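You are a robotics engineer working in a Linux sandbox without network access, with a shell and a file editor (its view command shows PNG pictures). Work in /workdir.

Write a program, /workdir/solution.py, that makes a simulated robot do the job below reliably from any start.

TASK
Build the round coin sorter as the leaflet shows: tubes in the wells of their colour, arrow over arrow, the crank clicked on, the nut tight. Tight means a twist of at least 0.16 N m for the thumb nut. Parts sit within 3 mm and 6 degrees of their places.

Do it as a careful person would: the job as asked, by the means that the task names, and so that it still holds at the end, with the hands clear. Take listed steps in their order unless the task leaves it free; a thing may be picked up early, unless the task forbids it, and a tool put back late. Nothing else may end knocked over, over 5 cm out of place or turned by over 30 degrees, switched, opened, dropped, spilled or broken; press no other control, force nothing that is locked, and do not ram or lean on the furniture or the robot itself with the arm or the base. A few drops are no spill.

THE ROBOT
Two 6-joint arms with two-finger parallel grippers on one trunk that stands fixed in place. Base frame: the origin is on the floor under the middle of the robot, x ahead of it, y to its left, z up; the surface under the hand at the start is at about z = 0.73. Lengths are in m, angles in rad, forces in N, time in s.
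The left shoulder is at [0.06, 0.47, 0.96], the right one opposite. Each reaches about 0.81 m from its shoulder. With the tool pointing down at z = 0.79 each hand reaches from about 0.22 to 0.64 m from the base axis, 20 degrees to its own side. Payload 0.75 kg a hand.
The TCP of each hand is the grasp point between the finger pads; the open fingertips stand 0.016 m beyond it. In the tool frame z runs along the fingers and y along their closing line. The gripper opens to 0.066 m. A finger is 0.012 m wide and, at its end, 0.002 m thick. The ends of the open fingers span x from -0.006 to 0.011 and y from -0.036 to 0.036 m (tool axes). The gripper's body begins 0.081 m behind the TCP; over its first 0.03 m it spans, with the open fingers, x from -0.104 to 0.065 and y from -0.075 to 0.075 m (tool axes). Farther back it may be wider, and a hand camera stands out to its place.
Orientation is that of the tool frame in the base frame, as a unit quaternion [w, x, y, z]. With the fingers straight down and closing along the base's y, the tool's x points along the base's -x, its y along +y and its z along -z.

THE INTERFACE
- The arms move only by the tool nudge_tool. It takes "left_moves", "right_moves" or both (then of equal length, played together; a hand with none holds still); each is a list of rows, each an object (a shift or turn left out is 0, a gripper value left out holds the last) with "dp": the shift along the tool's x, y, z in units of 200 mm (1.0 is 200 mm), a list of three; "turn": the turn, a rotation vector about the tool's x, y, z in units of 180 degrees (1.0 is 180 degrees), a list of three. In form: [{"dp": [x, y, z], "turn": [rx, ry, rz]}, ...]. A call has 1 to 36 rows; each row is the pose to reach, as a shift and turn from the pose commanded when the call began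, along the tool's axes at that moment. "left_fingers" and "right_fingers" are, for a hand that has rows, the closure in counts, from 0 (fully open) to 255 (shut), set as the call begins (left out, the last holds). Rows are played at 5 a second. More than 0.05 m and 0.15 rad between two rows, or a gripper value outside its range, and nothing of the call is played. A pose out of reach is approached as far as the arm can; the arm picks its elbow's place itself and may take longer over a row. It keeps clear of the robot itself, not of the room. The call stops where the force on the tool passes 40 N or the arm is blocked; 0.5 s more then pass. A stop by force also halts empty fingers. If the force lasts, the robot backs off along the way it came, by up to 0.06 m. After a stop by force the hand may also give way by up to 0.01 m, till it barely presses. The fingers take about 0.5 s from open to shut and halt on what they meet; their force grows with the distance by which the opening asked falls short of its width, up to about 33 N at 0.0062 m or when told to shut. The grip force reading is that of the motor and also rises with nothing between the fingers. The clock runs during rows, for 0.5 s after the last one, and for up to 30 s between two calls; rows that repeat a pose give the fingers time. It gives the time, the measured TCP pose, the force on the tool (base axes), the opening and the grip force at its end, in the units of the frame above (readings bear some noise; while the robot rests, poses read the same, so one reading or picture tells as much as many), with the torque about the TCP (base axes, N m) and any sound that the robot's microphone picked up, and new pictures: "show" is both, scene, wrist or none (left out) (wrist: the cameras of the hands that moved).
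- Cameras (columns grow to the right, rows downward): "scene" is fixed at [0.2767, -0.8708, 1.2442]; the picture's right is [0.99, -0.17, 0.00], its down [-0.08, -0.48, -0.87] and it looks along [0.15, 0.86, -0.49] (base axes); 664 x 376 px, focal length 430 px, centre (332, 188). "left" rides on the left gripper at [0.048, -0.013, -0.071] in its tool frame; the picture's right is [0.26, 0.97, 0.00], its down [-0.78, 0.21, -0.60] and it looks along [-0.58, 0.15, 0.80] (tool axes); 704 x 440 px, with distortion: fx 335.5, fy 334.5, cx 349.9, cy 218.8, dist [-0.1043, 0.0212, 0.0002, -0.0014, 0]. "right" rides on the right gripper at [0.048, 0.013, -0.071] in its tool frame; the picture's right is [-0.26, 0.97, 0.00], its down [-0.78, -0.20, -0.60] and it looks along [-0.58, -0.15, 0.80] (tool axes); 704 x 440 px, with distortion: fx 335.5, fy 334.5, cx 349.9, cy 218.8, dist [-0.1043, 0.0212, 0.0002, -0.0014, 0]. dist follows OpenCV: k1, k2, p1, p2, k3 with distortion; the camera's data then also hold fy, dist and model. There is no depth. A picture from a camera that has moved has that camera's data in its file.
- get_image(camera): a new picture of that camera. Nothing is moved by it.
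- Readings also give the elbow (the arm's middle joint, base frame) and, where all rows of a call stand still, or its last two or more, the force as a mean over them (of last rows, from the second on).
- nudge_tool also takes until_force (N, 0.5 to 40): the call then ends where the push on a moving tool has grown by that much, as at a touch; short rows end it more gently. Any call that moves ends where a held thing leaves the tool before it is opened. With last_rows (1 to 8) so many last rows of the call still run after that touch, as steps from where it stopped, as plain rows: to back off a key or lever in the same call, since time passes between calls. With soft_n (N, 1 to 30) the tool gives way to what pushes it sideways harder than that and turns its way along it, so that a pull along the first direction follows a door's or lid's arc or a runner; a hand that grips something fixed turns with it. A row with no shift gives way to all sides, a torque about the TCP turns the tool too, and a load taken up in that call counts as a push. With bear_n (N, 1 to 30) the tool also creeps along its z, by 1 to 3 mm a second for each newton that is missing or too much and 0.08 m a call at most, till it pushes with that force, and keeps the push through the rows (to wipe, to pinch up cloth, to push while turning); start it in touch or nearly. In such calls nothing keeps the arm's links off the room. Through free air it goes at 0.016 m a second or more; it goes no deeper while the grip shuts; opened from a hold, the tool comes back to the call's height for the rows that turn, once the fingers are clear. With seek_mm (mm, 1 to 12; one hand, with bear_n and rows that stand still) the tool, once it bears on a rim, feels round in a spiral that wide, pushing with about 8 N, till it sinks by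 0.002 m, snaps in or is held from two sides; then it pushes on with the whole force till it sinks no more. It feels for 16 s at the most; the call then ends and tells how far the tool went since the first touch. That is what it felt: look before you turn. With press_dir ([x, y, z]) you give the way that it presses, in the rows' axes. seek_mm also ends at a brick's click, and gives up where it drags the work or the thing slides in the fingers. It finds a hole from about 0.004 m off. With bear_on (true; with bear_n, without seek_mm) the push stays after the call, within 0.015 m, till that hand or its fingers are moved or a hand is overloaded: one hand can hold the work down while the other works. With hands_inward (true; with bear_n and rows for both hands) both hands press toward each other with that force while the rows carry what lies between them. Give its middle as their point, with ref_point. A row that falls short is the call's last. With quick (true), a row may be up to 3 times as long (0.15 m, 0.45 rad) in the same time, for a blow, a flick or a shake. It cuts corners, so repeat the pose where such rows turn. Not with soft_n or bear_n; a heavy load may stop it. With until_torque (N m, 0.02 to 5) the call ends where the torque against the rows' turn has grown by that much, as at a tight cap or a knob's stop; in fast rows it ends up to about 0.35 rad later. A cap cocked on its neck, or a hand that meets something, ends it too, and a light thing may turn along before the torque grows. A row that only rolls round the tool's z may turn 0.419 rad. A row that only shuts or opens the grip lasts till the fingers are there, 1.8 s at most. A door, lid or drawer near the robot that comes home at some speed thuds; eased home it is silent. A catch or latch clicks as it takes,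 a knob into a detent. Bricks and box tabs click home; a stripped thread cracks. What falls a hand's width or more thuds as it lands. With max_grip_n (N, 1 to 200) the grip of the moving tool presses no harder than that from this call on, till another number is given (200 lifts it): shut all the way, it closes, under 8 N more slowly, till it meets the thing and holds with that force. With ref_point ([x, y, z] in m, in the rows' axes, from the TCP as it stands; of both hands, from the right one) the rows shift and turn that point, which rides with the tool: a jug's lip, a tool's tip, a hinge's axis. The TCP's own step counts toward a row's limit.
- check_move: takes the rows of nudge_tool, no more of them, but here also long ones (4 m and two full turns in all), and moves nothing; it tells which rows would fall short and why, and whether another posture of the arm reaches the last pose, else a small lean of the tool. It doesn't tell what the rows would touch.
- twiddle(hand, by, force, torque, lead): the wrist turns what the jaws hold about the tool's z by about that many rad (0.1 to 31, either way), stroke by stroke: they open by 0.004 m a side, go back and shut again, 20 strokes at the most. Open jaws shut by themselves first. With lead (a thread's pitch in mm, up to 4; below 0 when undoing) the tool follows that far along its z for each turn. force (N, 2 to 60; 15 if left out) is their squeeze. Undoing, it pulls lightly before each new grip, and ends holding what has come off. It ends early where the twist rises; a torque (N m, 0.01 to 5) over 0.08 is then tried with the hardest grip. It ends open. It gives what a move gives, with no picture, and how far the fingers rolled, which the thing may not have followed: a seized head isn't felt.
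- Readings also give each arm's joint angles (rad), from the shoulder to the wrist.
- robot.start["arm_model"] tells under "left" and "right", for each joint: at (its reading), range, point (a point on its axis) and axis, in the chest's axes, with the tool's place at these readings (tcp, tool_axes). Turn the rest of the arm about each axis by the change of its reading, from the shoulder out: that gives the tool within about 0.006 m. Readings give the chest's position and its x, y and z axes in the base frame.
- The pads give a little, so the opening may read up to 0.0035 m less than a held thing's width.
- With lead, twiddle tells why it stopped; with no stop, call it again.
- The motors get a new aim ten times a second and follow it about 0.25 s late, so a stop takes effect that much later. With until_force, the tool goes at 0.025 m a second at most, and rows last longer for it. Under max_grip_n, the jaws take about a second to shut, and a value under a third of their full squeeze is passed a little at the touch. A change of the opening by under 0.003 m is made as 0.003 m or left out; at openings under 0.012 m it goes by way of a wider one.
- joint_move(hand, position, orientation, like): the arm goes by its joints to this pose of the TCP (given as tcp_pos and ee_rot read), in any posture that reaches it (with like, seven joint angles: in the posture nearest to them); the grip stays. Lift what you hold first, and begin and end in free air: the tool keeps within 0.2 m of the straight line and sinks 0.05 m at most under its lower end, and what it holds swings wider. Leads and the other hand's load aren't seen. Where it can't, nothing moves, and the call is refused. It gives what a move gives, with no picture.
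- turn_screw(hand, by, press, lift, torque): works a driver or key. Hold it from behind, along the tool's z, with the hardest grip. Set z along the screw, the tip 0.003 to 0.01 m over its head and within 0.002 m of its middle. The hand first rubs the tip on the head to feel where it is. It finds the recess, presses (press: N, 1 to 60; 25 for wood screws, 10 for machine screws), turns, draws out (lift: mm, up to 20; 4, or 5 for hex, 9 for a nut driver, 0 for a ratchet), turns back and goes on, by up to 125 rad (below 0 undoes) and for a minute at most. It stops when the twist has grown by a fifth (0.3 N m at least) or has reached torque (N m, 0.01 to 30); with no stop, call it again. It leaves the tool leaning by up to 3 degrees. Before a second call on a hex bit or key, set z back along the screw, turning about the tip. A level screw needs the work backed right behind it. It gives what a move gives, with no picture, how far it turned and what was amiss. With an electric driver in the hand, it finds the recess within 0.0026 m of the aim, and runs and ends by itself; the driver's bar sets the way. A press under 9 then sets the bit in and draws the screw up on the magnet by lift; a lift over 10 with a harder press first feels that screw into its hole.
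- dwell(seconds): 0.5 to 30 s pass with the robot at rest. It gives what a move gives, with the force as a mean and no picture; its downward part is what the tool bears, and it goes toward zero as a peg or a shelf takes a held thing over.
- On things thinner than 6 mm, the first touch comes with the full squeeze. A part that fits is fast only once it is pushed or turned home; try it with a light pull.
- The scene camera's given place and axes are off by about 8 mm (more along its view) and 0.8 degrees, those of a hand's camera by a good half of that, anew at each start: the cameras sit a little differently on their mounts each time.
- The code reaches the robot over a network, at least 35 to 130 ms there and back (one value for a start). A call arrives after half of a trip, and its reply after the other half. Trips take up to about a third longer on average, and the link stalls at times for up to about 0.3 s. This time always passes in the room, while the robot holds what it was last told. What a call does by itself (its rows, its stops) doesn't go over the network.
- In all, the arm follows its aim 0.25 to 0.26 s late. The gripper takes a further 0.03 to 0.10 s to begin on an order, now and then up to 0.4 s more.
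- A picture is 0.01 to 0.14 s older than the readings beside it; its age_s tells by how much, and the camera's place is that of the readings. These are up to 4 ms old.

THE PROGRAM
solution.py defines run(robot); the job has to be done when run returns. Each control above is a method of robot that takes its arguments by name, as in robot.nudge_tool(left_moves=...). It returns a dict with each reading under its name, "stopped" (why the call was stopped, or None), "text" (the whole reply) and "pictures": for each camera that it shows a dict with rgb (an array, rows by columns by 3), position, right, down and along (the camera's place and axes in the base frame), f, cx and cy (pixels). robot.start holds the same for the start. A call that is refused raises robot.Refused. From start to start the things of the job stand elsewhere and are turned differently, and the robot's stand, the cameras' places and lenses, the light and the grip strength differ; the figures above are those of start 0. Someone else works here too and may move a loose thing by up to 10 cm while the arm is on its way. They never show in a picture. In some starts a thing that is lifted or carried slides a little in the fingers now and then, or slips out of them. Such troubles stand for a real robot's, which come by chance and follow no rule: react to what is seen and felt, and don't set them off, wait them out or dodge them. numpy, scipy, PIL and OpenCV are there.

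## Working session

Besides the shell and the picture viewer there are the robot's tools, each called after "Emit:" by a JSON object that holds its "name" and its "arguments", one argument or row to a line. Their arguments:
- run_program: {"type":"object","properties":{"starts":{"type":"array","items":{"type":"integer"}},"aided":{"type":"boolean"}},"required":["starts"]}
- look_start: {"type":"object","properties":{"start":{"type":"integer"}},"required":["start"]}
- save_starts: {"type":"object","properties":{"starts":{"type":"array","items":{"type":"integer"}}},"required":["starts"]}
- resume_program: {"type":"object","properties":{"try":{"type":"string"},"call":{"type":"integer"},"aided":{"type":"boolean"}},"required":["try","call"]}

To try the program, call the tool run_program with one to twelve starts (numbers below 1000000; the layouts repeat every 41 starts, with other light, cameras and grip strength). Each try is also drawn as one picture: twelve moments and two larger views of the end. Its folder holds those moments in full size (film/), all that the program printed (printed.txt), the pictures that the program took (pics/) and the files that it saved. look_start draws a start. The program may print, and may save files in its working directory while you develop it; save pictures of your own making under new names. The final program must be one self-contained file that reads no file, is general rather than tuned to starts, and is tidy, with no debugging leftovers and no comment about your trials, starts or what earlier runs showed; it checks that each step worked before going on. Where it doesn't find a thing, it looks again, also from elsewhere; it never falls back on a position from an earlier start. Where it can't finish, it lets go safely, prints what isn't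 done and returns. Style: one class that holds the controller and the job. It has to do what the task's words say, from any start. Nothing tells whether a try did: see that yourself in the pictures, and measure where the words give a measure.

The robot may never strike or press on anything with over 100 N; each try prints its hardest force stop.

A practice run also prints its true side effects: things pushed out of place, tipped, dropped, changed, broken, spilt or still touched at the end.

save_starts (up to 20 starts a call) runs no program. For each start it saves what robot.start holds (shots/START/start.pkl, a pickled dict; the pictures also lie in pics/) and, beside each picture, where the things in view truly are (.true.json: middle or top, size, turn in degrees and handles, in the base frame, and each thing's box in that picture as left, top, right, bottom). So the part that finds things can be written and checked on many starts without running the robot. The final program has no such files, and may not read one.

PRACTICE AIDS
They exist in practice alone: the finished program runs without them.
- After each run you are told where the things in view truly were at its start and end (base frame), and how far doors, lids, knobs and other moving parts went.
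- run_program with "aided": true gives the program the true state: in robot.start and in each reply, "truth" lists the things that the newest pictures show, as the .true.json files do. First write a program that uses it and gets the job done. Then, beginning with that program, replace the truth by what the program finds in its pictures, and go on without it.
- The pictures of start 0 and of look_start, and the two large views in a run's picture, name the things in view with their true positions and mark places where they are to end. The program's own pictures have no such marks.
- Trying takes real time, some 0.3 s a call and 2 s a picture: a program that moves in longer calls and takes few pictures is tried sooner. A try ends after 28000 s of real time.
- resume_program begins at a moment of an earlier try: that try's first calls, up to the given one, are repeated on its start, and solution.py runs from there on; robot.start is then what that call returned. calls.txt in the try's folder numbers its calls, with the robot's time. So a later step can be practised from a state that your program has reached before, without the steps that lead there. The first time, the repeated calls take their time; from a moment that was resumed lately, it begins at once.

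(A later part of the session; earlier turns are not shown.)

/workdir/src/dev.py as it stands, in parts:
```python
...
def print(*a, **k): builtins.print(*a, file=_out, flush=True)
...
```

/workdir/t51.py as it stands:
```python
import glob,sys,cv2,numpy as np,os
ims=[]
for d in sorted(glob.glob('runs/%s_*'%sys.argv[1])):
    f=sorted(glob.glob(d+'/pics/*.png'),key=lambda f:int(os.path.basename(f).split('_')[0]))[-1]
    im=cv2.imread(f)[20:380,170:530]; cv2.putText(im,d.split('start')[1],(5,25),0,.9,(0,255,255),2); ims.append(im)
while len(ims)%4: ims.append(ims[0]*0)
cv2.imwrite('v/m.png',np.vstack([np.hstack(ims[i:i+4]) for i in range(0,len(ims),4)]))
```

Emit:
{"name": "resume_program", "arguments": {
  "try": "060_start72",
  "call": 64,
  "aided": false
}}

```text
start 72: the program ran to its end; ended at 182 s after 37 calls; force stops 0; side effects: none; picture: runs/064_start72/film.png
truly, at the start (base frame, m): round coin sorter base middle [0.574, -0.01, 0.741], turned -90.0 degrees; five pence tube middle [0.5, 0.328, 0.771], turned -90.0 degrees; one penny tube middle [0.42, 0.394, 0.771], turned -90.0 degrees; twenty pence tube middle [0.5, 0.196, 0.771], turned -90.0 degrees; one pound tube middle [0.42, 0.262, 0.771], turned -90.0 degrees; ten pence tube middle [0.5, 0.394, 0.771], turned -90.0 degrees; two pence tube middle [0.42, 0.328, 0.771], turned -90.0 degrees; fifty pence tube middle [0.42, 0.196, 0.771], turned -90.0 degrees; two pound tube middle [0.5, 0.262, 0.771], turned -90.0 degrees; pillar middle [0.605, 0.25, 0.78], turned -90.0 degrees; pillar middle [0.67, 0.25, 0.78], turned -90.0 degrees; pillar middle [0.605, 0.19, 0.78], turned -90.0 degrees; pillar middle [0.67, 0.19, 0.78], turned -90.0 degrees; gauge plate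 middle [0.608, -0.246, 0.766], turned -90.0 degrees; hopper ring middle [0.434, -0.347, 0.746], turned -90.0 degrees; coin wheel middle [0.64, 0.357, 0.747], turned -90.0 degrees
truly, at the end (base frame, m): round coin sorter base middle [0.455, 0.051, 0.741], turned -86.0 degrees; five pence tube middle [0.5, 0.329, 0.771], turned -90.0 degrees; one penny tube middle [0.42, 0.395, 0.771], turned -90.0 degrees; twenty pence tube middle [0.499, 0.197, 0.771], turned -90.0 degrees; one pound tube middle [0.419, 0.263, 0.771], turned -90.0 degrees; ten pence tube middle [0.5, 0.395, 0.771], turned -90.0 degrees; two pence tube middle [0.42, 0.329, 0.771], turned -90.0 degrees; fifty pence tube middle [0.419, 0.197, 0.771], turned -90.0 degrees; two pound tube middle [0.5, 0.263, 0.771], turned -90.0 degrees; pillar middle [0.604, 0.251, 0.78], turned -90.0 degrees; pillar middle [0.669, 0.251, 0.78], turned -90.0 degrees; pillar middle [0.604, 0.191, 0.78], turned -90.0 degrees; pillar middle [0.669, 0.191, 0.78], turned -90.0 degrees; gauge plate middle [0.608, -0.246, 0.766], turned -90.0 degrees; hopper ring middle [0.434, -0.347, 0.746], turned -90.0 degrees; coin wheel middle [0.64, 0.358, 0.747], turned -90.0 degrees
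real 70 s built 1
```

```bash
cd /workdir && cp final_060.py solution.py; cat runs/064*/log.txt | cut -c1-220
```

```text
resumed runs/061_start72/ck_end.pkl
[66 130]       mv l 14 dq [  383  1225 -1323    -9  -271   -22] miss [ 3.6 -4.7 -2.1 -9.7  2.7 -4.8] xyz [-0.  -0.7  3.6] F [-22.9, 18.1, -0.7]
[67 130]   sorter n592 s0.93 d[-2.7  2.  -0.2] r[ 0.1 -0.  -0.3] 
[67 130]   plan base left yaw -45 tilt 40 stretch 0.648 0.568
[67 130]   plan base left yaw -45 tilt 32 stretch 0.576 0.495
[68 132]       mv l 5 dq [ -70   74  130  165 -380  298] miss [ 1.3 -0.2 -4.3 -4.4  3.9 -4.1] xyz [ 0.1 -0.6  1.3] F [3.6, -4.2, 4.4]
[69 133]       mv l 2 dq [ -1  39   4  11 -41  13] miss [ 0.3 -5.9  7.4 -5.   0.5 -1.6] xyz [-0.6  0.9  1. ] F [-0.7, -1.3, 4.2]
[69 133]    settle 0 [-0.6  1.   1. ] [ 0.3 -0.  -0. ]
[70 135]       mv lower 5 [-2.   1.8  2.7] [ 0.3  0.4 -0.2] off [ -1.4 -10.1  -4.2   4.9 -17.6   2.3] [-22.0, 13.3, 6.7]
[71 136]       mv lower 2 [1.4 0.1 3. ] [-0.6 -0.7  0.2] off [ -1.2  -5.8 -12.3   5.5   0.    4.5] [-3.6, 2.3, 3.1]
[72 137]       mv lower 2 [-0.5  0.9 -2. ] [-0.4 -0.1  0.2] off [ -1.1  -7.  -12.7   8.7  -3.5  10.6] [-21.1, 14.2, 5.0]
[72 137]    lower (0.015,) [-0.5  0.9 -2. ] [-0.4 -0.1  0.2] off [ -1.1  -7.  -12.7   8.7  -3.5  10.6] [-21.1, 14.2, 5.0] 0.0223
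[72 137]    settle 0 [-0.5  0.9 -2. ] [-0.4 -0.1  0.2]
[73 138]   grasp far base True 8.5 10.0
[74 140]       mv l 4 dq [ 23 -91 186   4 -94  -3] miss [-11.9   0.3   1.9  -2.6 -12.9 -11.4] xyz [6.2 6.  0.4] F [28.7, -15.3, -11.5]
[75 142]       mv l 5 dq [ 52 -78 159 -15 -71 -28] miss [-24.    0.1   0.8 -14.8  -8.  -22.3] xyz [10.9 12.8  0.4] F [26.5, -11.9, -11.9]
[76 144]       mv l 6 dq [ 67 -60 124 -18 -57 -37] miss [-37.7  -1.6   1.8  -5.5  -5.3 -18.9] xyz [15.4 18.2  0.9] F [24.0, -6.7, -11.6]
[77 147]       mv l 7 dq [ 82 -52 109 -41 -53 -57] miss [-34.7   0.6  -1.4  -6.1  -6.4 -25.2] xyz [15.1 15.1  0.8] F [23.2, -8.9, -10.3]
[78 148]       mv l 3 dq [30 -6 12 16  1 39] miss [-27.4   0.5   0.6 -15.6 -15.  -37.9] xyz [13.2 11.8  1. ] F [23.0, -10.6, -9.5]
[81 152]       mv l 4 dq [  0 -74   5 -10  68 -10] miss [-0.4  0.6 -3.1  7.7  0.5  9.3] xyz [ 0.5 -0.8  0.7] F [14.0, -10.9, -6.7]
[82 155]       mv l 7 dq [  73  -35 -672  -58 1195 -121] miss [ 0.  -2.6  6.1 -2.5 -5.7 -2. ] xyz [ 0.4  0.3 -0.4] F [-18.2, 18.8, -6.9]
[83 155]   FIND sorter 13.2 [558.4  51.3 752. ] y4.4 l0.0 n641 s0.21 d[ 0.8 -0.   1.9] r[0.1 0.  1.1]
[84 159]       mv l 4 dq [ -42  208  -63    4 -169   29] miss [ 0.1  2.7 -5.9 -0.2  4.9  1.6] xyz [ 0.  -0.1  0.2] F [-20.4, 17.7, -1.2]
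[85 159]   sorter n584 s0.95 d[-0.2 -0.1  0. ] r[-0.  0. -0.] 
[85 159]   plan base left yaw -45 tilt 36 stretch 0.578 0.505
[85 159]   plan base left yaw -45 tilt 8 stretch 0.575 0.502
[86 161]       mv l 3 dq [ -29   75  115    5 -217   38] miss [ -3.    4.3 -11.7   0.    5.4   3. ] xyz [2.2 0.5 1. ] F [4.0, -4.2, 4.1]
[87 162]       mv l 2 dq [  3  28  23   0 -49  -3] miss [-1.7 -5.3 10.9  6.1 -7.7 -1.2] xyz [-0.5  0.4 -0. ] F [4.6, -4.4, 3.6]
[87 162]    settle 0 [-0.5  0.3 -0. ] [-0.3  0.1  0.3]
[88 164]       mv lower 5 [-1.4  0.6  3.2] [-0.1  0.3  0.1] off [ 2.9 -8.  -3.2 -2.5 -7.8 -1.8] [-6.9, 7.0, 4.4]
[89 165]       mv lower 2 [-0.1 -0.7  0.5] [-0.2 -0.3  0.1] off [ 0.8 -7.9 -2.3  1.7 -5.8  2.6] [-4.6, 4.5, 3.8]
[89 165]    lower (0.015,) [-0.1 -0.7  0.5] [-0.2 -0.3  0.1] off [ 0.8 -7.9 -2.3  1.7 -5.8  2.6] [-4.6, 4.5, 3.8] 0.0216
[89 165]    settle 0 [-0.1 -0.7  0.5] [-0.2 -0.3  0.1]
[90 166]   grasp far base True 6.8 10.0
[91 168]       mv l 4 dq [ 26 -85 172  -2 -84  -7] miss [-14.6   5.  -10.7  -6.   -6.4 -12.6] xyz [9.1 4.8 0.5] F [27.9, -18.0, -8.8]
[92 170]       mv l 6 dq [ 61 -85 174   1 -73 -17] miss [-27.4   0.3  -2.7 -19.9 -10.7 -26. ] xyz [15.  11.5  1. ] F [26.5, -13.2, -7.8]
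[93 172]       mv l 7 dq [ 75 -55 114  14 -42  -6] miss [-32.4  -0.6  -2.2 -20.9  -6.5 -28. ] xyz [16.5 13.   1.2] F [26.1, -11.0, -7.5]
[94 175]       mv l 6 dq [ 70 -49 103  17 -42   7] miss [-32.7  -1.3  -1.  -15.2  -8.2 -21.5] xyz [16.  11.4  1.2] F [20.9, -9.8, -8.0]
[95 176]       mv l 3 dq [30 -1  6 16  6 25] miss [-27.8  -3.    1.7 -16.1  -9.3 -24.3] xyz [13.9 10.1  1.4] F [22.7, -11.8, -8.9]
[98 180]       mv l 4 dq [  0 -66  -7   2  74   3] miss [ 4.   5.8 -7.1 -3.3  5.3 -5.7] xyz [-0.8 -1.5 -1.2] F [-0.7, 2.1, -8.3]
[99 182]       mv l 7 dq [  29 -188 -328   30  663   46] miss [ -4.3  -3.    9.2   0.7 -10.8   2.9] xyz [ 1.6  1.2 -1.2] F [0.1, 1.3, -7.7]
[100 182]   FIND sorter 10.8 [458.1  54.3 752.2] y3.7 l0.0 n644 s0.97 d[5.9 4.7 0.2] r[-0.  -0.   5.8]
[100 182] == checkpoint end
```

```bash
cd /workdir && cat src/a_geom.py src/b_vision.py src/c_arm.py src/d_job.py > solution.py && cp solution.py final_065.py && rm -rf src_065 && cp -r src src_065 && python3 -c "import solution; print('ok')"; awk 'length>100' solution.py | wc -l; grep -n -E "open\(|pickle|truth|VERBOSE" solution.py; python3 -m pyflakes solution.py 2>&1 | head -5
```

```text
ok
0
python3.13: No module named pyflakes
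```

Emit:
{"name": "run_program", "arguments": {
  "starts": [76,77,78,79,80,81,102,103,104,105,106,113],
  "aided": false
}}

```text
start 76: the program ran to its end; ended at 1051 s after 587 calls; force stops 0; side effects: none; picture: runs/065_start76/film.png
truly, at the start (base frame, m): round coin sorter base middle [0.452, 0.056, 0.741], turned -103.0 degrees; five pence tube middle [0.4, 0.428, 0.771], turned -90.0 degrees; one penny tube middle [0.32, 0.494, 0.771], turned -90.0 degrees; twenty pence tube middle [0.4, 0.296, 0.771], turned -90.0 degrees; one pound tube middle [0.32, 0.362, 0.771], turned -90.0 degrees; ten pence tube middle [0.4, 0.494, 0.771], turned -90.0 degrees; two pence tube middle [0.32, 0.428, 0.771], turned -90.0 degrees; fifty pence tube middle [0.32, 0.296, 0.771], turned -90.0 degrees; two pound tube middle [0.4, 0.362, 0.771], turned -90.0 degrees; pillar middle [0.505, 0.35, 0.78], turned -90.0 degrees; pillar middle [0.57, 0.35, 0.78], turned -90.0 degrees; pillar middle [0.505, 0.29, 0.78], turned -90.0 degrees; pillar middle [0.57, 0.29, 0.78], turned -90.0 degrees; gauge plate middle [0.529, -0.165, 0.766], turned -90.0 degrees; hopper ring middle [0.355, -0.267, 0.746], turned -90.0 degrees; coin wheel middle [0.54, 0.457, 0.747], turned -90.0 degrees
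truly, at the end (base frame, m): round coin sorter base middle [0.367, 0.036, 0.741], turned -92.0 degrees; five pence tube middle [0.321, 0.019, 0.773], turned -92.0 degrees; one penny tube middle [0.348, -0.011, 0.773], turned -93.0 degrees; twenty pence tube middle [0.387, -0.013, 0.773], turned -92.0 degrees; one pound tube middle [0.417, 0.014, 0.773], turned -91.0 degrees; ten pence tube middle [0.418, 0.055, 0.773], turned -94.0 degrees; two pence tube middle [0.391, 0.083, 0.773], turned -92.0 degrees; fifty pence tube middle [0.352, 0.085, 0.773], turned -94.0 degrees; two pound tube middle [0.322, 0.058, 0.773], turned -89.0 degrees; pillar middle [0.429, -0.028, 0.784], turned -80.0 degrees; pillar middle [0.304, -0.024, 0.784], turned -105.0 degrees; pillar middle [0.434, 0.096, 0.784], turned -79.0 degrees; pillar middle [0.309, 0.101, 0.784], turned -81.0 degrees; gauge plate middle [0.361, 0.036, 0.848], turned -92.0 degrees; hopper ring middle [0.369, 0.037, 0.832], turned -92.0 degrees; coin wheel middle [0.37, 0.036, 0.833], turned -98.0 degrees
The coin sorter is built, and its nut is tight at 0.27 N m.

start 77: the program ran to its end; ended at 1019 s after 550 calls; force stops 0; side effects: none; picture: runs/065_start77/film.png
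truly, at the start (base frame, m): round coin sorter base middle [0.5, 0.053, 0.741], turned -97.0 degrees; five pence tube middle [0.45, 0.428, 0.771], turned -90.0 degrees; one penny tube middle [0.37, 0.494, 0.771], turned -90.0 degrees; twenty pence tube middle [0.45, 0.296, 0.771], turned -90.0 degrees; one pound tube middle [0.37, 0.362, 0.771], turned -90.0 degrees; ten pence tube middle [0.45, 0.494, 0.771], turned -90.0 degrees; two pence tube middle [0.37, 0.428, 0.771], turned -90.0 degrees; fifty pence tube middle [0.37, 0.296, 0.771], turned -90.0 degrees; two pound tube middle [0.45, 0.362, 0.771], turned -90.0 degrees; pillar middle [0.555, 0.35, 0.78], turned -90.0 degrees; pillar middle [0.62, 0.35, 0.78], turned -90.0 degrees; pillar middle [0.555, 0.29, 0.78], turned -90.0 degrees; pillar middle [0.62, 0.29, 0.78], turned -90.0 degrees; gauge plate middle [0.561, -0.176, 0.766], turned -92.0 degrees; hopper ring middle [0.384, -0.272, 0.746], turned -92.0 degrees; coin wheel middle [0.59, 0.457, 0.747], turned -90.0 degrees
truly, at the end (base frame, m): round coin sorter base middle [0.4, 0.033, 0.741], turned -91.0 degrees; five pence tube middle [0.354, 0.014, 0.773], turned -90.0 degrees; one penny tube middle [0.382, -0.015, 0.773], turned -90.0 degrees; twenty pence tube middle [0.422, -0.015, 0.773], turned -91.0 degrees; one pound tube middle [0.451, 0.013, 0.773], turned -92.0 degrees; ten pence tube middle [0.45, 0.053, 0.773], turned -92.0 degrees; two pence tube middle [0.422, 0.082, 0.773], turned -90.0 degrees; fifty pence tube middle [0.382, 0.081, 0.773], turned -91.0 degrees; two pound tube middle [0.355, 0.053, 0.773], turned -90.0 degrees; pillar middle [0.464, -0.03, 0.784], turned -102.0 degrees; pillar middle [0.339, -0.028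, 0.784], turned -100.0 degrees; pillar middle [0.465, 0.095, 0.784], turned -103.0 degrees; pillar middle [0.34, 0.096, 0.784], turned -96.0 degrees; gauge plate middle [0.394, 0.033, 0.848], turned -90.0 degrees; hopper ring middle [0.402, 0.033, 0.832], turned -90.0 degrees; coin wheel middle [0.402, 0.033, 0.833], turned -93.0 degrees
The coin sorter is built, and its nut is tight at 0.28 N m.

start 78: the program ran to its end; ended at 1034 s after 589 calls; force stops 0; side effects: none; picture: runs/065_start78/film.png
truly, at the start (base frame, m): round coin sorter base middle [0.49, -0.026, 0.741], turned -98.0 degrees; five pence tube middle [0.45, 0.328, 0.771], turned -90.0 degrees; one penny tube middle [0.37, 0.394, 0.771], turned -90.0 degrees; twenty pence tube middle [0.45, 0.196, 0.771], turned -90.0 degrees; one pound tube middle [0.37, 0.262, 0.771], turned -90.0 degrees; ten pence tube middle [0.45, 0.394, 0.771], turned -90.0 degrees; two pence tube middle [0.37, 0.328, 0.771], turned -90.0 degrees; fifty pence tube middle [0.37, 0.196, 0.771], turned -90.0 degrees; two pound tube middle [0.45, 0.262, 0.771], turned -90.0 degrees; pillar middle [0.555, 0.25, 0.78], turned -90.0 degrees; pillar middle [0.62, 0.25, 0.78], turned -90.0 degrees; pillar middle [0.555, 0.19, 0.78], turned -90.0 degrees; pillar middle [0.62, 0.19, 0.78], turned -90.0 degrees; gauge plate middle [0.571, -0.265, 0.766], turned -94.0 degrees; hopper ring middle [0.391, -0.355, 0.746], turned -94.0 degrees; coin wheel middle [0.59, 0.357, 0.747], turned -90.0 degrees
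truly, at the end (base frame, m): round coin sorter base middle [0.41, 0.02, 0.741], turned -96.0 degrees; five pence tube middle [0.362, 0.005, 0.773], turned -96.0 degrees; one penny tube middle [0.387, -0.027, 0.773], turned -97.0 degrees; twenty pence tube middle [0.427, -0.031, 0.773], turned -97.0 degrees; ten pence tube middle [0.462, 0.034, 0.773], turned -97.0 degrees; two pence tube middle [0.438, 0.065, 0.773], turned -96.0 degrees; fifty pence tube middle [0.398, 0.07, 0.773], turned -99.0 degrees; two pound tube middle [0.367, 0.045, 0.773], turned -96.0 degrees; pillar middle [0.467, -0.049, 0.784], turned -114.0 degrees; pillar middle [0.344, -0.036, 0.784], turned -86.0 degrees; pillar middle [0.481, 0.074, 0.784], turned -114.0 degrees; pillar middle [0.357, 0.088, 0.784], turned -107.0 degrees; gauge plate middle [0.404, 0.02, 0.848], turned -97.0 degrees; hopper ring middle [0.413, 0.019, 0.832], turned -97.0 degrees; coin wheel middle [0.413, 0.018, 0.833], turned -101.0 degrees; collar middle [0.413, 0.018, 0.859], turned -43.0 degrees
The coin sorter is built, and its nut is tight at 0.32 N m.

start 79: the program ran to its end; ended at 988 s after 562 calls; force stops 0; side effects: none; picture: runs/065_start79/film.png
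truly, at the start (base frame, m): round coin sorter base middle [0.439, 0.003, 0.741], turned -98.0 degrees; five pence tube middle [0.4, 0.378, 0.771], turned -90.0 degrees; one penny tube middle [0.32, 0.444, 0.771], turned -90.0 degrees; twenty pence tube middle [0.4, 0.246, 0.771], turned -90.0 degrees; one pound tube middle [0.32, 0.312, 0.771], turned -90.0 degrees; ten pence tube middle [0.4, 0.444, 0.771], turned -90.0 degrees; two pence tube middle [0.32, 0.378, 0.771], turned -90.0 degrees; fifty pence tube middle [0.32, 0.246, 0.771], turned -90.0 degrees; two pound tube middle [0.4, 0.312, 0.771], turned -90.0 degrees; pillar middle [0.505, 0.3, 0.78], turned -90.0 degrees; pillar middle [0.57, 0.3, 0.78], turned -90.0 degrees; pillar middle [0.505, 0.24, 0.78], turned -90.0 degrees; pillar middle [0.57, 0.24, 0.78], turned -90.0 degrees; gauge plate middle [0.521, -0.228, 0.766], turned -94.0 degrees; hopper ring middle [0.341, -0.319, 0.746], turned -94.0 degrees; coin wheel middle [0.54, 0.407, 0.747], turned -90.0 degrees
truly, at the end (base frame, m): round coin sorter base middle [0.354, 0.013, 0.741], turned -90.0 degrees; five pence tube middle [0.309, -0.007, 0.773], turned -90.0 degrees; one penny tube middle [0.336, -0.035, 0.773], turned -91.0 degrees; twenty pence tube middle [0.377, -0.035, 0.773], turned -91.0 degrees; one pound tube middle [0.404, -0.007, 0.773], turned -93.0 degrees; ten pence tube middle [0.404, 0.034, 0.773], turned -90.0 degrees; two pence tube middle [0.376, 0.062, 0.773], turned -89.0 degrees; fifty pence tube middle [0.336, 0.061, 0.773], turned -91.0 degrees; two pound tube middle [0.309, 0.033, 0.773], turned -88.0 degrees; pillar middle [0.419, -0.049, 0.784], turned -98.0 degrees; pillar middle [0.295, -0.049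, 0.784], turned -88.0 degrees; pillar middle [0.419, 0.075, 0.784], turned -100.0 degrees; pillar middle [0.294, 0.075, 0.784], turned -78.0 degrees; gauge plate middle [0.348, 0.013, 0.848], turned -90.0 degrees; hopper ring middle [0.357, 0.013, 0.832], turned -90.0 degrees; coin wheel middle [0.357, 0.014, 0.833], turned -88.0 degrees
The coin sorter is built, and its nut is tight at 0.26 N m.

start 80: the program ran to its end; ended at 1041 s after 592 calls; force stops 0; side effects: none; picture: runs/065_start80/film.png
truly, at the start (base frame, m): round coin sorter base middle [0.46, 0.022, 0.741], turned -93.0 degrees; five pence tube middle [0.4, 0.378, 0.771], turned -90.0 degrees; one penny tube middle [0.32, 0.444, 0.771], turned -90.0 degrees; twenty pence tube middle [0.4, 0.246, 0.771], turned -90.0 degrees; one pound tube middle [0.32, 0.312, 0.771], turned -90.0 degrees; ten pence tube middle [0.4, 0.444, 0.771], turned -90.0 degrees; two pence tube middle [0.32, 0.378, 0.771], turned -90.0 degrees; fifty pence tube middle [0.32, 0.246, 0.771], turned -90.0 degrees; two pound tube middle [0.4, 0.312, 0.771], turned -90.0 degrees; pillar middle [0.505, 0.3, 0.78], turned -90.0 degrees; pillar middle [0.57, 0.3, 0.78], turned -90.0 degrees; pillar middle [0.505, 0.24, 0.78], turned -90.0 degrees; pillar middle [0.57, 0.24, 0.78], turned -90.0 degrees; gauge plate middle [0.52, -0.233, 0.766], turned -92.0 degrees; hopper ring middle [0.343, -0.33, 0.746], turned -92.0 degrees; coin wheel middle [0.54, 0.407, 0.747], turned -90.0 degrees
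truly, at the end (base frame, m): round coin sorter base middle [0.353, 0.016, 0.741], turned -93.0 degrees; five pence tube middle [0.306, -0.001, 0.773], turned -92.0 degrees; one penny tube middle [0.333, -0.031, 0.773], turned -94.0 degrees; twenty pence tube middle [0.372, -0.033, 0.773], turned -95.0 degrees; one pound tube middle [0.402, -0.007, 0.773], turned -91.0 degrees; ten pence tube middle [0.404, 0.034, 0.773], turned -94.0 degrees; two pence tube middle [0.378, 0.063, 0.773], turned -94.0 degrees; fifty pence tube middle [0.339, 0.066, 0.773], turned -95.0 degrees; two pound tube middle [0.309, 0.039, 0.773], turned -94.0 degrees; pillar middle [0.414, -0.05, 0.784], turned -106.0 degrees; pillar middle [0.29, -0.042, 0.784], turned -101.0 degrees; pillar middle [0.421, 0.075, 0.784], turned -77.0 degrees; pillar middle [0.297, 0.082, 0.784], turned -84.0 degrees; gauge plate middle [0.347, 0.017, 0.848], turned -93.0 degrees; hopper ring middle [0.355, 0.017, 0.832], turned -93.0 degrees; coin wheel middle [0.354, 0.017, 0.833], turned -98.0 degrees
The coin sorter is built, and its nut is tight at 0.24 N m.

start 81: the program ran to its end; ended at 1209 s after 557 calls; force stops 0; side effects: none; picture: runs/065_start81/film.png
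truly, at the start (base frame, m): round coin sorter base middle [0.447, 0.117, 0.741], turned -77.0 degrees; five pence tube middle [0.4, 0.478, 0.771], turned -90.0 degrees; one penny tube middle [0.32, 0.544, 0.771], turned -90.0 degrees; twenty pence tube middle [0.4, 0.346, 0.771], turned -90.0 degrees; one pound tube middle [0.32, 0.412, 0.771], turned -90.0 degrees; ten pence tube middle [0.4, 0.544, 0.771], turned -90.0 degrees; two pence tube middle [0.32, 0.478, 0.771], turned -90.0 degrees; fifty pence tube middle [0.32, 0.346, 0.771], turned -90.0 degrees; two pound tube middle [0.4, 0.412, 0.771], turned -90.0 degrees; pillar middle [0.505, 0.4, 0.78], turned -90.0 degrees; pillar middle [0.57, 0.4, 0.78], turned -90.0 degrees; pillar middle [0.505, 0.34, 0.78], turned -90.0 degrees; pillar middle [0.57, 0.34, 0.78], turned -90.0 degrees; gauge plate middle [0.52, -0.143, 0.766], turned -92.0 degrees; hopper ring middle [0.342, -0.238, 0.746], turned -92.0 degrees; coin wheel middle [0.54, 0.507, 0.747], turned -90.0 degrees
truly, at the end (base frame, m): round coin sorter base middle [0.351, 0.063, 0.741], turned -91.0 degrees; five pence tube middle [0.304, 0.044, 0.773], turned -75.0 degrees; twenty pence tube middle [0.373, 0.014, 0.773], turned -92.0 degrees; ten pence tube middle [0.401, 0.082, 0.773], turned -93.0 degrees; two pence tube middle [0.374, 0.11, 0.773], turned -93.0 degrees; fifty pence tube middle [0.333, 0.112, 0.773], turned -95.0 degrees; two pound tube middle [0.306, 0.083, 0.773], turned -91.0 degrees; pillar middle [0.29, 0.002, 0.784], turned -93.0 degrees; pillar middle [0.417, 0.124, 0.784], turned -91.0 degrees; pillar middle [0.292, 0.127, 0.784], turned -91.0 degrees; gauge plate middle [0.345, 0.064, 0.848], turned -91.0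 degrees; hopper ring middle [0.354, 0.064, 0.832], turned -91.0 degrees; coin wheel middle [0.353, 0.064, 0.833], turned -91.0 degrees; collar middle [0.313, -0.094, 0.739], turned -92.0 degrees; crank middle [0.389, -0.069, 0.753], turned -40.0 degrees; thumb nut middle [0.521, -0.283, 0.741], turned -92.0 degrees
Not done: the crank was not found. Parts not in place: crank, collar, thumb nut.

start 102: the program ran to its end; ended at 1060 s after 604 calls; force stops 0; side effects: none; picture: runs/065_start102/film.png
truly, at the start (base frame, m): round coin sorter base middle [0.448, 0.104, 0.741], turned -88.0 degrees; five pence tube middle [0.4, 0.478, 0.771], turned -90.0 degrees; one penny tube middle [0.32, 0.544, 0.771], turned -90.0 degrees; twenty pence tube middle [0.4, 0.346, 0.771], turned -90.0 degrees; one pound tube middle [0.32, 0.412, 0.771], turned -90.0 degrees; ten pence tube middle [0.4, 0.544, 0.771], turned -90.0 degrees; two pence tube middle [0.32, 0.478, 0.771], turned -90.0 degrees; fifty pence tube middle [0.32, 0.346, 0.771], turned -90.0 degrees; two pound tube middle [0.4, 0.412, 0.771], turned -90.0 degrees; pillar middle [0.505, 0.4, 0.78], turned -90.0 degrees; pillar middle [0.57, 0.4, 0.78], turned -90.0 degrees; pillar middle [0.505, 0.34, 0.78], turned -90.0 degrees; pillar middle [0.57, 0.34, 0.78], turned -90.0 degrees; gauge plate middle [0.529, -0.115, 0.766], turned -90.0 degrees; hopper ring middle [0.355, -0.217, 0.746], turned -90.0 degrees; coin wheel middle [0.54, 0.507, 0.747], turned -90.0 degrees
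truly, at the end (base frame, m): round coin sorter base middle [0.373, 0.091, 0.741], turned -90.0 degrees; five pence tube middle [0.328, 0.071, 0.773], turned -89.0 degrees; one pound tube middle [0.424, 0.072, 0.773], turned -90.0 degrees; ten pence tube middle [0.423, 0.11, 0.773], turned -92.0 degrees; two pence tube middle [0.396, 0.138, 0.773], turned -92.0 degrees; fifty pence tube middle [0.356, 0.139, 0.773], turned -92.0 degrees; two pound tube middle [0.327, 0.111, 0.773], turned -103.0 degrees; pillar middle [0.438, 0.029, 0.784], turned -78.0 degrees; pillar middle [0.313, 0.029, 0.784], turned -76.0 degrees; pillar middle [0.438, 0.153, 0.784], turned -77.0 degrees; pillar middle [0.314, 0.153, 0.784], turned -82.0 degrees; gauge plate middle [0.368, 0.091, 0.848], turned -90.0 degrees; hopper ring middle [0.376, 0.091, 0.832], turned -90.0 degrees; coin wheel middle [0.376, 0.09, 0.833], turned -85.0 degrees; collar middle [0.376, 0.09, 0.859], turned -94.0 degrees; crank middle [0.378, 0.065, 0.859], turned -85.0 degrees
The coin sorter is built, and its nut is tight at 0.29 N m.

start 103: the program ran to its end; ended at 1025 s after 583 calls; force stops 0; side effects: none; picture: runs/065_start103/film.png
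truly, at the start (base frame, m): round coin sorter base middle [0.393, -0.088, 0.741], turned -95.0 degrees; five pence tube middle [0.35, 0.278, 0.771], turned -90.0 degrees; one penny tube middle [0.27, 0.344, 0.771], turned -90.0 degrees; twenty pence tube middle [0.35, 0.146, 0.771], turned -90.0 degrees; one pound tube middle [0.27, 0.212, 0.771], turned -90.0 degrees; ten pence tube middle [0.35, 0.344, 0.771], turned -90.0 degrees; two pence tube middle [0.27, 0.278, 0.771], turned -90.0 degrees; fifty pence tube middle [0.27, 0.146, 0.771], turned -90.0 degrees; two pound tube middle [0.35, 0.212, 0.771], turned -90.0 degrees; pillar middle [0.455, 0.2, 0.78], turned -90.0 degrees; pillar middle [0.52, 0.2, 0.78], turned -90.0 degrees; pillar middle [0.455, 0.14, 0.78], turned -90.0 degrees; pillar middle [0.52, 0.14, 0.78], turned -90.0 degrees; gauge plate middle [0.472, -0.313, 0.766], turned -90.0 degrees; hopper ring middle [0.298, -0.414, 0.746], turned -90.0 degrees; coin wheel middle [0.49, 0.307, 0.747], turned -90.0 degrees
truly, at the end (base frame, m): round coin sorter base middle [0.326, -0.008, 0.741], turned -94.0 degrees; five pence tube middle [0.278, -0.025, 0.773], turned -95.0 degrees; one penny tube middle [0.304, -0.055, 0.773], turned -96.0 degrees; twenty pence tube middle [0.345, -0.058, 0.773], turned -93.0 degrees; one pound tube middle [0.374, -0.032, 0.773], turned -94.0 degrees; ten pence tube middle [0.377, 0.007, 0.773], turned -93.0 degrees; two pence tube middle [0.352, 0.038, 0.773], turned -91.0 degrees; fifty pence tube middle [0.311, 0.041, 0.773], turned -94.0 degrees; two pound tube middle [0.282, 0.015, 0.773], turned -95.0 degrees; pillar middle [0.385, -0.075, 0.784], turned -106.0 degrees; pillar middle [0.262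, -0.066, 0.784], turned -85.0 degrees; pillar middle [0.395, 0.049, 0.784], turned -104.0 degrees; pillar middle [0.27, 0.058, 0.784], turned -83.0 degrees; gauge plate middle [0.32, -0.008, 0.848], turned -95.0 degrees; hopper ring middle [0.328, -0.009, 0.832], turned -95.0 degrees; coin wheel middle [0.329, -0.008, 0.833], turned -92.0 degrees
The coin sorter is built, and its nut is tight at 0.24 N m.

start 104: the program ran to its end; ended at 987 s after 574 calls; force stops 0; side effects: none; picture: runs/065_start104/film.png
truly, at the start (base frame, m): round coin sorter base middle [0.504, -0.079, 0.741], turned -96.0 degrees; five pence tube middle [0.45, 0.278, 0.771], turned -90.0 degrees; one penny tube middle [0.37, 0.344, 0.771], turned -90.0 degrees; twenty pence tube middle [0.45, 0.146, 0.771], turned -90.0 degrees; one pound tube middle [0.37, 0.212, 0.771], turned -90.0 degrees; ten pence tube middle [0.45, 0.344, 0.771], turned -90.0 degrees; two pence tube middle [0.37, 0.278, 0.771], turned -90.0 degrees; fifty pence tube middle [0.37, 0.146, 0.771], turned -90.0 degrees; two pound tube middle [0.45, 0.212, 0.771], turned -90.0 degrees; pillar middle [0.555, 0.2, 0.78], turned -90.0 degrees; pillar middle [0.62, 0.2, 0.78], turned -90.0 degrees; pillar middle [0.555, 0.14, 0.78], turned -90.0 degrees; pillar middle [0.62, 0.14, 0.78], turned -90.0 degrees; gauge plate middle [0.563, -0.32, 0.766], turned -87.0 degrees; hopper ring middle [0.394, -0.43, 0.746], turned -87.0 degrees; coin wheel middle [0.59, 0.307, 0.747], turned -90.0 degrees
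truly, at the end (base frame, m): round coin sorter base middle [0.412, -0.032, 0.741], turned -93.0 degrees; five pence tube middle [0.366, -0.05, 0.773], turned -91.0 degrees; one penny tube middle [0.393, -0.08, 0.773], turned -90.0 degrees; twenty pence tube middle [0.432, -0.08, 0.773], turned -91.0 degrees; one pound tube middle [0.462, -0.054, 0.773], turned -94.0 degrees; ten pence tube middle [0.464, -0.014, 0.773], turned -90.0 degrees; two pence tube middle [0.437, 0.016, 0.773], turned -93.0 degrees; fifty pence tube middle [0.397, 0.017, 0.773], turned -93.0 degrees; two pound tube middle [0.368, -0.01, 0.773], turned -91.0 degrees; pillar middle [0.474, -0.097, 0.784], turned -80.0 degrees; pillar middle [0.35, -0.091, 0.784], turned -104.0 degrees; pillar middle [0.48, 0.027, 0.784], turned -106.0 degrees; pillar middle [0.355, 0.033, 0.784], turned -85.0 degrees; gauge plate middle [0.407, -0.031, 0.848], turned -92.0 degrees; hopper ring middle [0.416, -0.031, 0.832], turned -92.0 degrees; coin wheel middle [0.416, -0.031, 0.833], turned -87.0 degrees
The coin sorter is built, and its nut is tight at 0.25 N m.

start 105: the program ran to its end; ended at 1040 s after 574 calls; force stops 0; side effects: none; picture: runs/065_start105/film.png
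truly, at the start (base frame, m): round coin sorter base middle [0.396, -0.09, 0.741], turned -105.0 degrees; five pence tube middle [0.35, 0.278, 0.771], turned -90.0 degrees; one penny tube middle [0.27, 0.344, 0.771], turned -90.0 degrees; twenty pence tube middle [0.35, 0.146, 0.771], turned -90.0 degrees; one pound tube middle [0.27, 0.212, 0.771], turned -90.0 degrees; ten pence tube middle [0.35, 0.344, 0.771], turned -90.0 degrees; two pence tube middle [0.27, 0.278, 0.771], turned -90.0 degrees; fifty pence tube middle [0.27, 0.146, 0.771], turned -90.0 degrees; two pound tube middle [0.35, 0.212, 0.771], turned -90.0 degrees; pillar middle [0.455, 0.2, 0.78], turned -90.0 degrees; pillar middle [0.52, 0.2, 0.78], turned -90.0 degrees; pillar middle [0.455, 0.14, 0.78], turned -90.0 degrees; pillar middle [0.52, 0.14, 0.78], turned -90.0 degrees; gauge plate middle [0.461, -0.336, 0.766], turned -88.0 degrees; hopper ring middle [0.292, -0.444, 0.746], turned -88.0 degrees; coin wheel middle [0.49, 0.307, 0.747], turned -90.0 degrees
truly, at the end (base frame, m): round coin sorter base middle [0.315, -0.007, 0.741], turned -97.0 degrees; five pence tube middle [0.267, -0.021, 0.773], turned -97.0 degrees; one penny tube middle [0.292, -0.054, 0.773], turned -98.0 degrees; twenty pence tube middle [0.332, -0.057, 0.773], turned -97.0 degrees; one pound tube middle [0.363, -0.034, 0.773], turned -98.0 degrees; ten pence tube middle [0.367, 0.007, 0.773], turned -96.0 degrees; two pence tube middle [0.343, 0.038, 0.773], turned -93.0 degrees; fifty pence tube middle [0.303, 0.042, 0.773], turned -97.0 degrees; two pound tube middle [0.272, 0.018, 0.773], turned -97.0 degrees; pillar middle [0.373, -0.077, 0.784], turned -107.0 degrees; pillar middle [0.249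, -0.063, 0.784], turned -85.0 degrees; pillar middle [0.386, 0.047, 0.784], turned -106.0 degrees; pillar middle [0.264, 0.061, 0.784], turned -84.0 degrees; gauge plate middle [0.31, -0.008, 0.848], turned -96.0 degrees; hopper ring middle [0.318, -0.008, 0.832], turned -97.0 degrees; coin wheel middle [0.319, -0.009, 0.833], turned -95.0 degrees
The coin sorter is built, and its nut is tight at 0.29 N m.

start 106: the program ran to its end; ended at 1036 s after 558 calls; force stops 0; side effects: none; picture: runs/065_start106/film.png
truly, at the start (base frame, m): round coin sorter base middle [0.467, 0.133, 0.741], turned -89.0 degrees; five pence tube middle [0.4, 0.478, 0.771], turned -90.0 degrees; one penny tube middle [0.32, 0.544, 0.771], turned -90.0 degrees; twenty pence tube middle [0.4, 0.346, 0.771], turned -90.0 degrees; one pound tube middle [0.32, 0.412, 0.771], turned -90.0 degrees; ten pence tube middle [0.4, 0.544, 0.771], turned -90.0 degrees; two pence tube middle [0.32, 0.478, 0.771], turned -90.0 degrees; fifty pence tube middle [0.32, 0.346, 0.771], turned -90.0 degrees; two pound tube middle [0.4, 0.412, 0.771], turned -90.0 degrees; pillar middle [0.505, 0.4, 0.78], turned -90.0 degrees; pillar middle [0.57, 0.4, 0.78], turned -90.0 degrees; pillar middle [0.505, 0.34, 0.78], turned -90.0 degrees; pillar middle [0.57, 0.34, 0.78], turned -90.0 degrees; gauge plate middle [0.511, -0.107, 0.766], turned -89.0 degrees; hopper ring middle [0.338, -0.211, 0.746], turned -89.0 degrees; coin wheel middle [0.54, 0.507, 0.747], turned -90.0 degrees
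truly, at the end (base frame, m): round coin sorter base middle [0.355, 0.096, 0.741], turned -91.0 degrees; five pence tube middle [0.309, 0.077, 0.773], turned -90.0 degrees; twenty pence tube middle [0.377, 0.047, 0.773], turned -91.0 degrees; one pound tube middle [0.406, 0.075, 0.773], turned -91.0 degrees; ten pence tube middle [0.405, 0.115, 0.773], turned -92.0 degrees; two pence tube middle [0.378, 0.144, 0.773], turned -92.0 degrees; fifty pence tube middle [0.338, 0.145, 0.773], turned -92.0 degrees; two pound tube middle [0.309, 0.117, 0.773], turned -90.0 degrees; pillar middle [0.419, 0.034, 0.784], turned -80.0 degrees; pillar middle [0.294, 0.034, 0.784], turned -80.0 degrees; pillar middle [0.421, 0.157, 0.784], turned -102.0 degrees; pillar middle [0.296, 0.159, 0.784], turned -103.0 degrees; gauge plate middle [0.349, 0.096, 0.848], turned -91.0 degrees; hopper ring middle [0.357, 0.096, 0.832], turned -91.0 degrees; coin wheel middle [0.358, 0.096, 0.833], turned -85.0 degrees; collar middle [0.358, 0.097, 0.859], turned -86.0 degrees
The coin sorter is built, and its nut is tight at 0.32 N m.

start 113: the program ran to its end; ended at 1086 s after 609 calls; force stops 0; side effects: none; picture: runs/065_start113/film.png
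truly, at the start (base frame, m): round coin sorter base middle [0.574, -0.01, 0.741], turned -90.0 degrees; five pence tube middle [0.5, 0.328, 0.771], turned -90.0 degrees; one penny tube middle [0.42, 0.394, 0.771], turned -90.0 degrees; twenty pence tube middle [0.5, 0.196, 0.771], turned -90.0 degrees; one pound tube middle [0.42, 0.262, 0.771], turned -90.0 degrees; ten pence tube middle [0.5, 0.394, 0.771], turned -90.0 degrees; two pence tube middle [0.42, 0.328, 0.771], turned -90.0 degrees; fifty pence tube middle [0.42, 0.196, 0.771], turned -90.0 degrees; two pound tube middle [0.5, 0.262, 0.771], turned -90.0 degrees; pillar middle [0.605, 0.25, 0.78], turned -90.0 degrees; pillar middle [0.67, 0.25, 0.78], turned -90.0 degrees; pillar middle [0.605, 0.19, 0.78], turned -90.0 degrees; pillar middle [0.67, 0.19, 0.78], turned -90.0 degrees; gauge plate middle [0.608, -0.246, 0.766], turned -90.0 degrees; hopper ring middle [0.434, -0.347, 0.746], turned -90.0 degrees; coin wheel middle [0.64, 0.357, 0.747], turned -90.0 degrees
truly, at the end (base frame, m): round coin sorter base middle [0.455, 0.047, 0.741], turned -93.0 degrees; five pence tube middle [0.409, 0.029, 0.773], turned -93.0 degrees; one penny tube middle [0.435, 0.0, 0.773], turned -92.0 degrees; one pound tube middle [0.505, 0.025, 0.773], turned -93.0 degrees; ten pence tube middle [0.507, 0.065, 0.773], turned -95.0 degrees; two pence tube middle [0.48, 0.094, 0.773], turned -92.0 degrees; fifty pence tube middle [0.441, 0.096, 0.773], turned -94.0 degrees; two pound tube middle [0.411, 0.069, 0.773], turned -92.0 degrees; pillar middle [0.517, -0.018, 0.784], turned -104.0 degrees; pillar middle [0.393, -0.012, 0.784], turned -76.0 degrees; pillar middle [0.523, 0.106, 0.784], turned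 -79.0 degrees; pillar middle [0.398, 0.112, 0.784], turned -85.0 degrees; gauge plate middle [0.449, 0.048, 0.848], turned -92.0 degrees; hopper ring middle [0.457, 0.047, 0.832], turned -92.0 degrees; coin wheel middle [0.457, 0.047, 0.833], turned -90.0 degrees; collar middle [0.457, 0.047, 0.859], turned 92.0 degrees
The coin sorter is built, and its nut is tight at 0.32 N m.
```

```bash
cd /workdir && python3 t51.py 065; ls runs/065_start81/pics | grep png | tail -75 | tr '\n' ' '; echo; awk '$2>700' runs/065_start81/calls.txt | head -90 | tr '\n' ';'
```

```text
363_left.png 367_left.png 370_right.png 372_right.png 381_right.png 389_right.png 393_right.png 395_right.png 402_right.png 411_right.png 415_right.png 418_left.png 420_left.png 427_left.png 441_left.png 445_left.png 449_right.png 451_right.png 460_right.png 462_right.png 464_right.png 466_right.png 469_right.png 472_left.png 475_right.png 478_left.png 480_left.png 484_right.png 487_left.png 490_right.png 492_right.png 495_left.png 498_right.png 502_left.png 505_right.png 508_left.png 511_right.png 513_right.png 516_left.png 520_right.png 522_right.png 525_left.png 527_left.png 529_left.png 531_left.png 534_right.png 536_right.png 539_right.png 541_right.png 543_right.png 546_left.png 549_right.png 552_left.png 555_left.png 558_right.png 560_right.png 563_left.png 566_right.png 568_right.png 570_right.png 574_left.png 577_right.png 579_right.png 582_left.png 585_right.png 588_left.png 592_right.png 594_right.png 597_left.png 600_right.png 602_right.png 605_left.png 607_left.png 610_left.png 612_left.png 
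379 701.3 s nudge_tool;380 707.5 s nudge_tool;381 707.6 s get_image;382 709.0 s nudge_tool;383 710.1 s nudge_tool;384 711.1 s nudge_tool;385 712.3 s nudge_tool;386 713.5 s nudge_tool;387 714.6 s nudge_tool;388 715.8 s nudge_tool;389 717.0 s nudge_tool;390 718.2 s nudge_tool;391 719.4 s nudge_tool;392 720.5 s nudge_tool;393 721.7 s nudge_tool;394 722.7 s nudge_tool;395 722.8 s get_image;396 724.7 s nudge_tool;397 726.5 s nudge_tool;398 729.5 s nudge_tool;399 729.6 s get_image;400 733.8 s nudge_tool;401 738.6 s nudge_tool;402 738.6 s get_image;403 742.0 s nudge_tool;404 742.1 s get_image;405 743.9 s nudge_tool;406 745.4 s nudge_tool;407 746.8 s nudge_tool;408 748.2 s nudge_tool;409 750.0 s nudge_tool;410 752.5 s nudge_tool;411 753.3 s joint_move;412 755.1 s nudge_tool;413 755.1 s get_image;414 761.8 s nudge_tool;415 761.8 s get_image;416 767.5 s nudge_tool;417 767.5 s get_image;418 775.0 s nudge_tool;419 775.1 s get_image;420 780.3 s nudge_tool;421 780.3 s get_image;422 786.9 s nudge_tool;423 789.7 s nudge_tool;424 789.8 s get_image;425 797.1 s nudge_tool;426 799.5 s nudge_tool;427 799.5 s get_image;428 804.1 s nudge_tool;429 807.1 s nudge_tool;430 807.2 s get_image;431 816.7 s nudge_tool;432 816.8 s get_image;433 823.7 s nudge_tool;434 825.6 s nudge_tool;435 825.7 s get_image;436 831.5 s nudge_tool;437 833.5 s nudge_tool;438 833.6 s get_image;439 839.1 s nudge_tool;440 840.6 s nudge_tool;441 840.7 s get_image;442 847.0 s nudge_tool;443 847.0 s get_image;444 852.8 s nudge_tool;445 855.2 s nudge_tool;446 855.3 s get_image;447 860.8 s nudge_tool;448 863.0 s nudge_tool;449 863.1 s get_image;450 868.5 s nudge_tool;451 870.5 s nudge_tool;452 870.5 s get_image;453 876.2 s nudge_tool;454 878.4 s nudge_tool;455 878.5 s get_image;456 886.2 s nudge_tool;457 888.8 s nudge_tool;458 888.8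 s get_image;459 894.9 s nudge_tool;460 897.2 s nudge_tool;461 897.2 s get_image;462 903.7 s nudge_tool;463 903.8 s get_image;464 907.0 s nudge_tool;465 908.4 s nudge_tool;466 908.5 s get_image;467 912.3 s nudge_tool;468 914.9 s nudge_tool;
```

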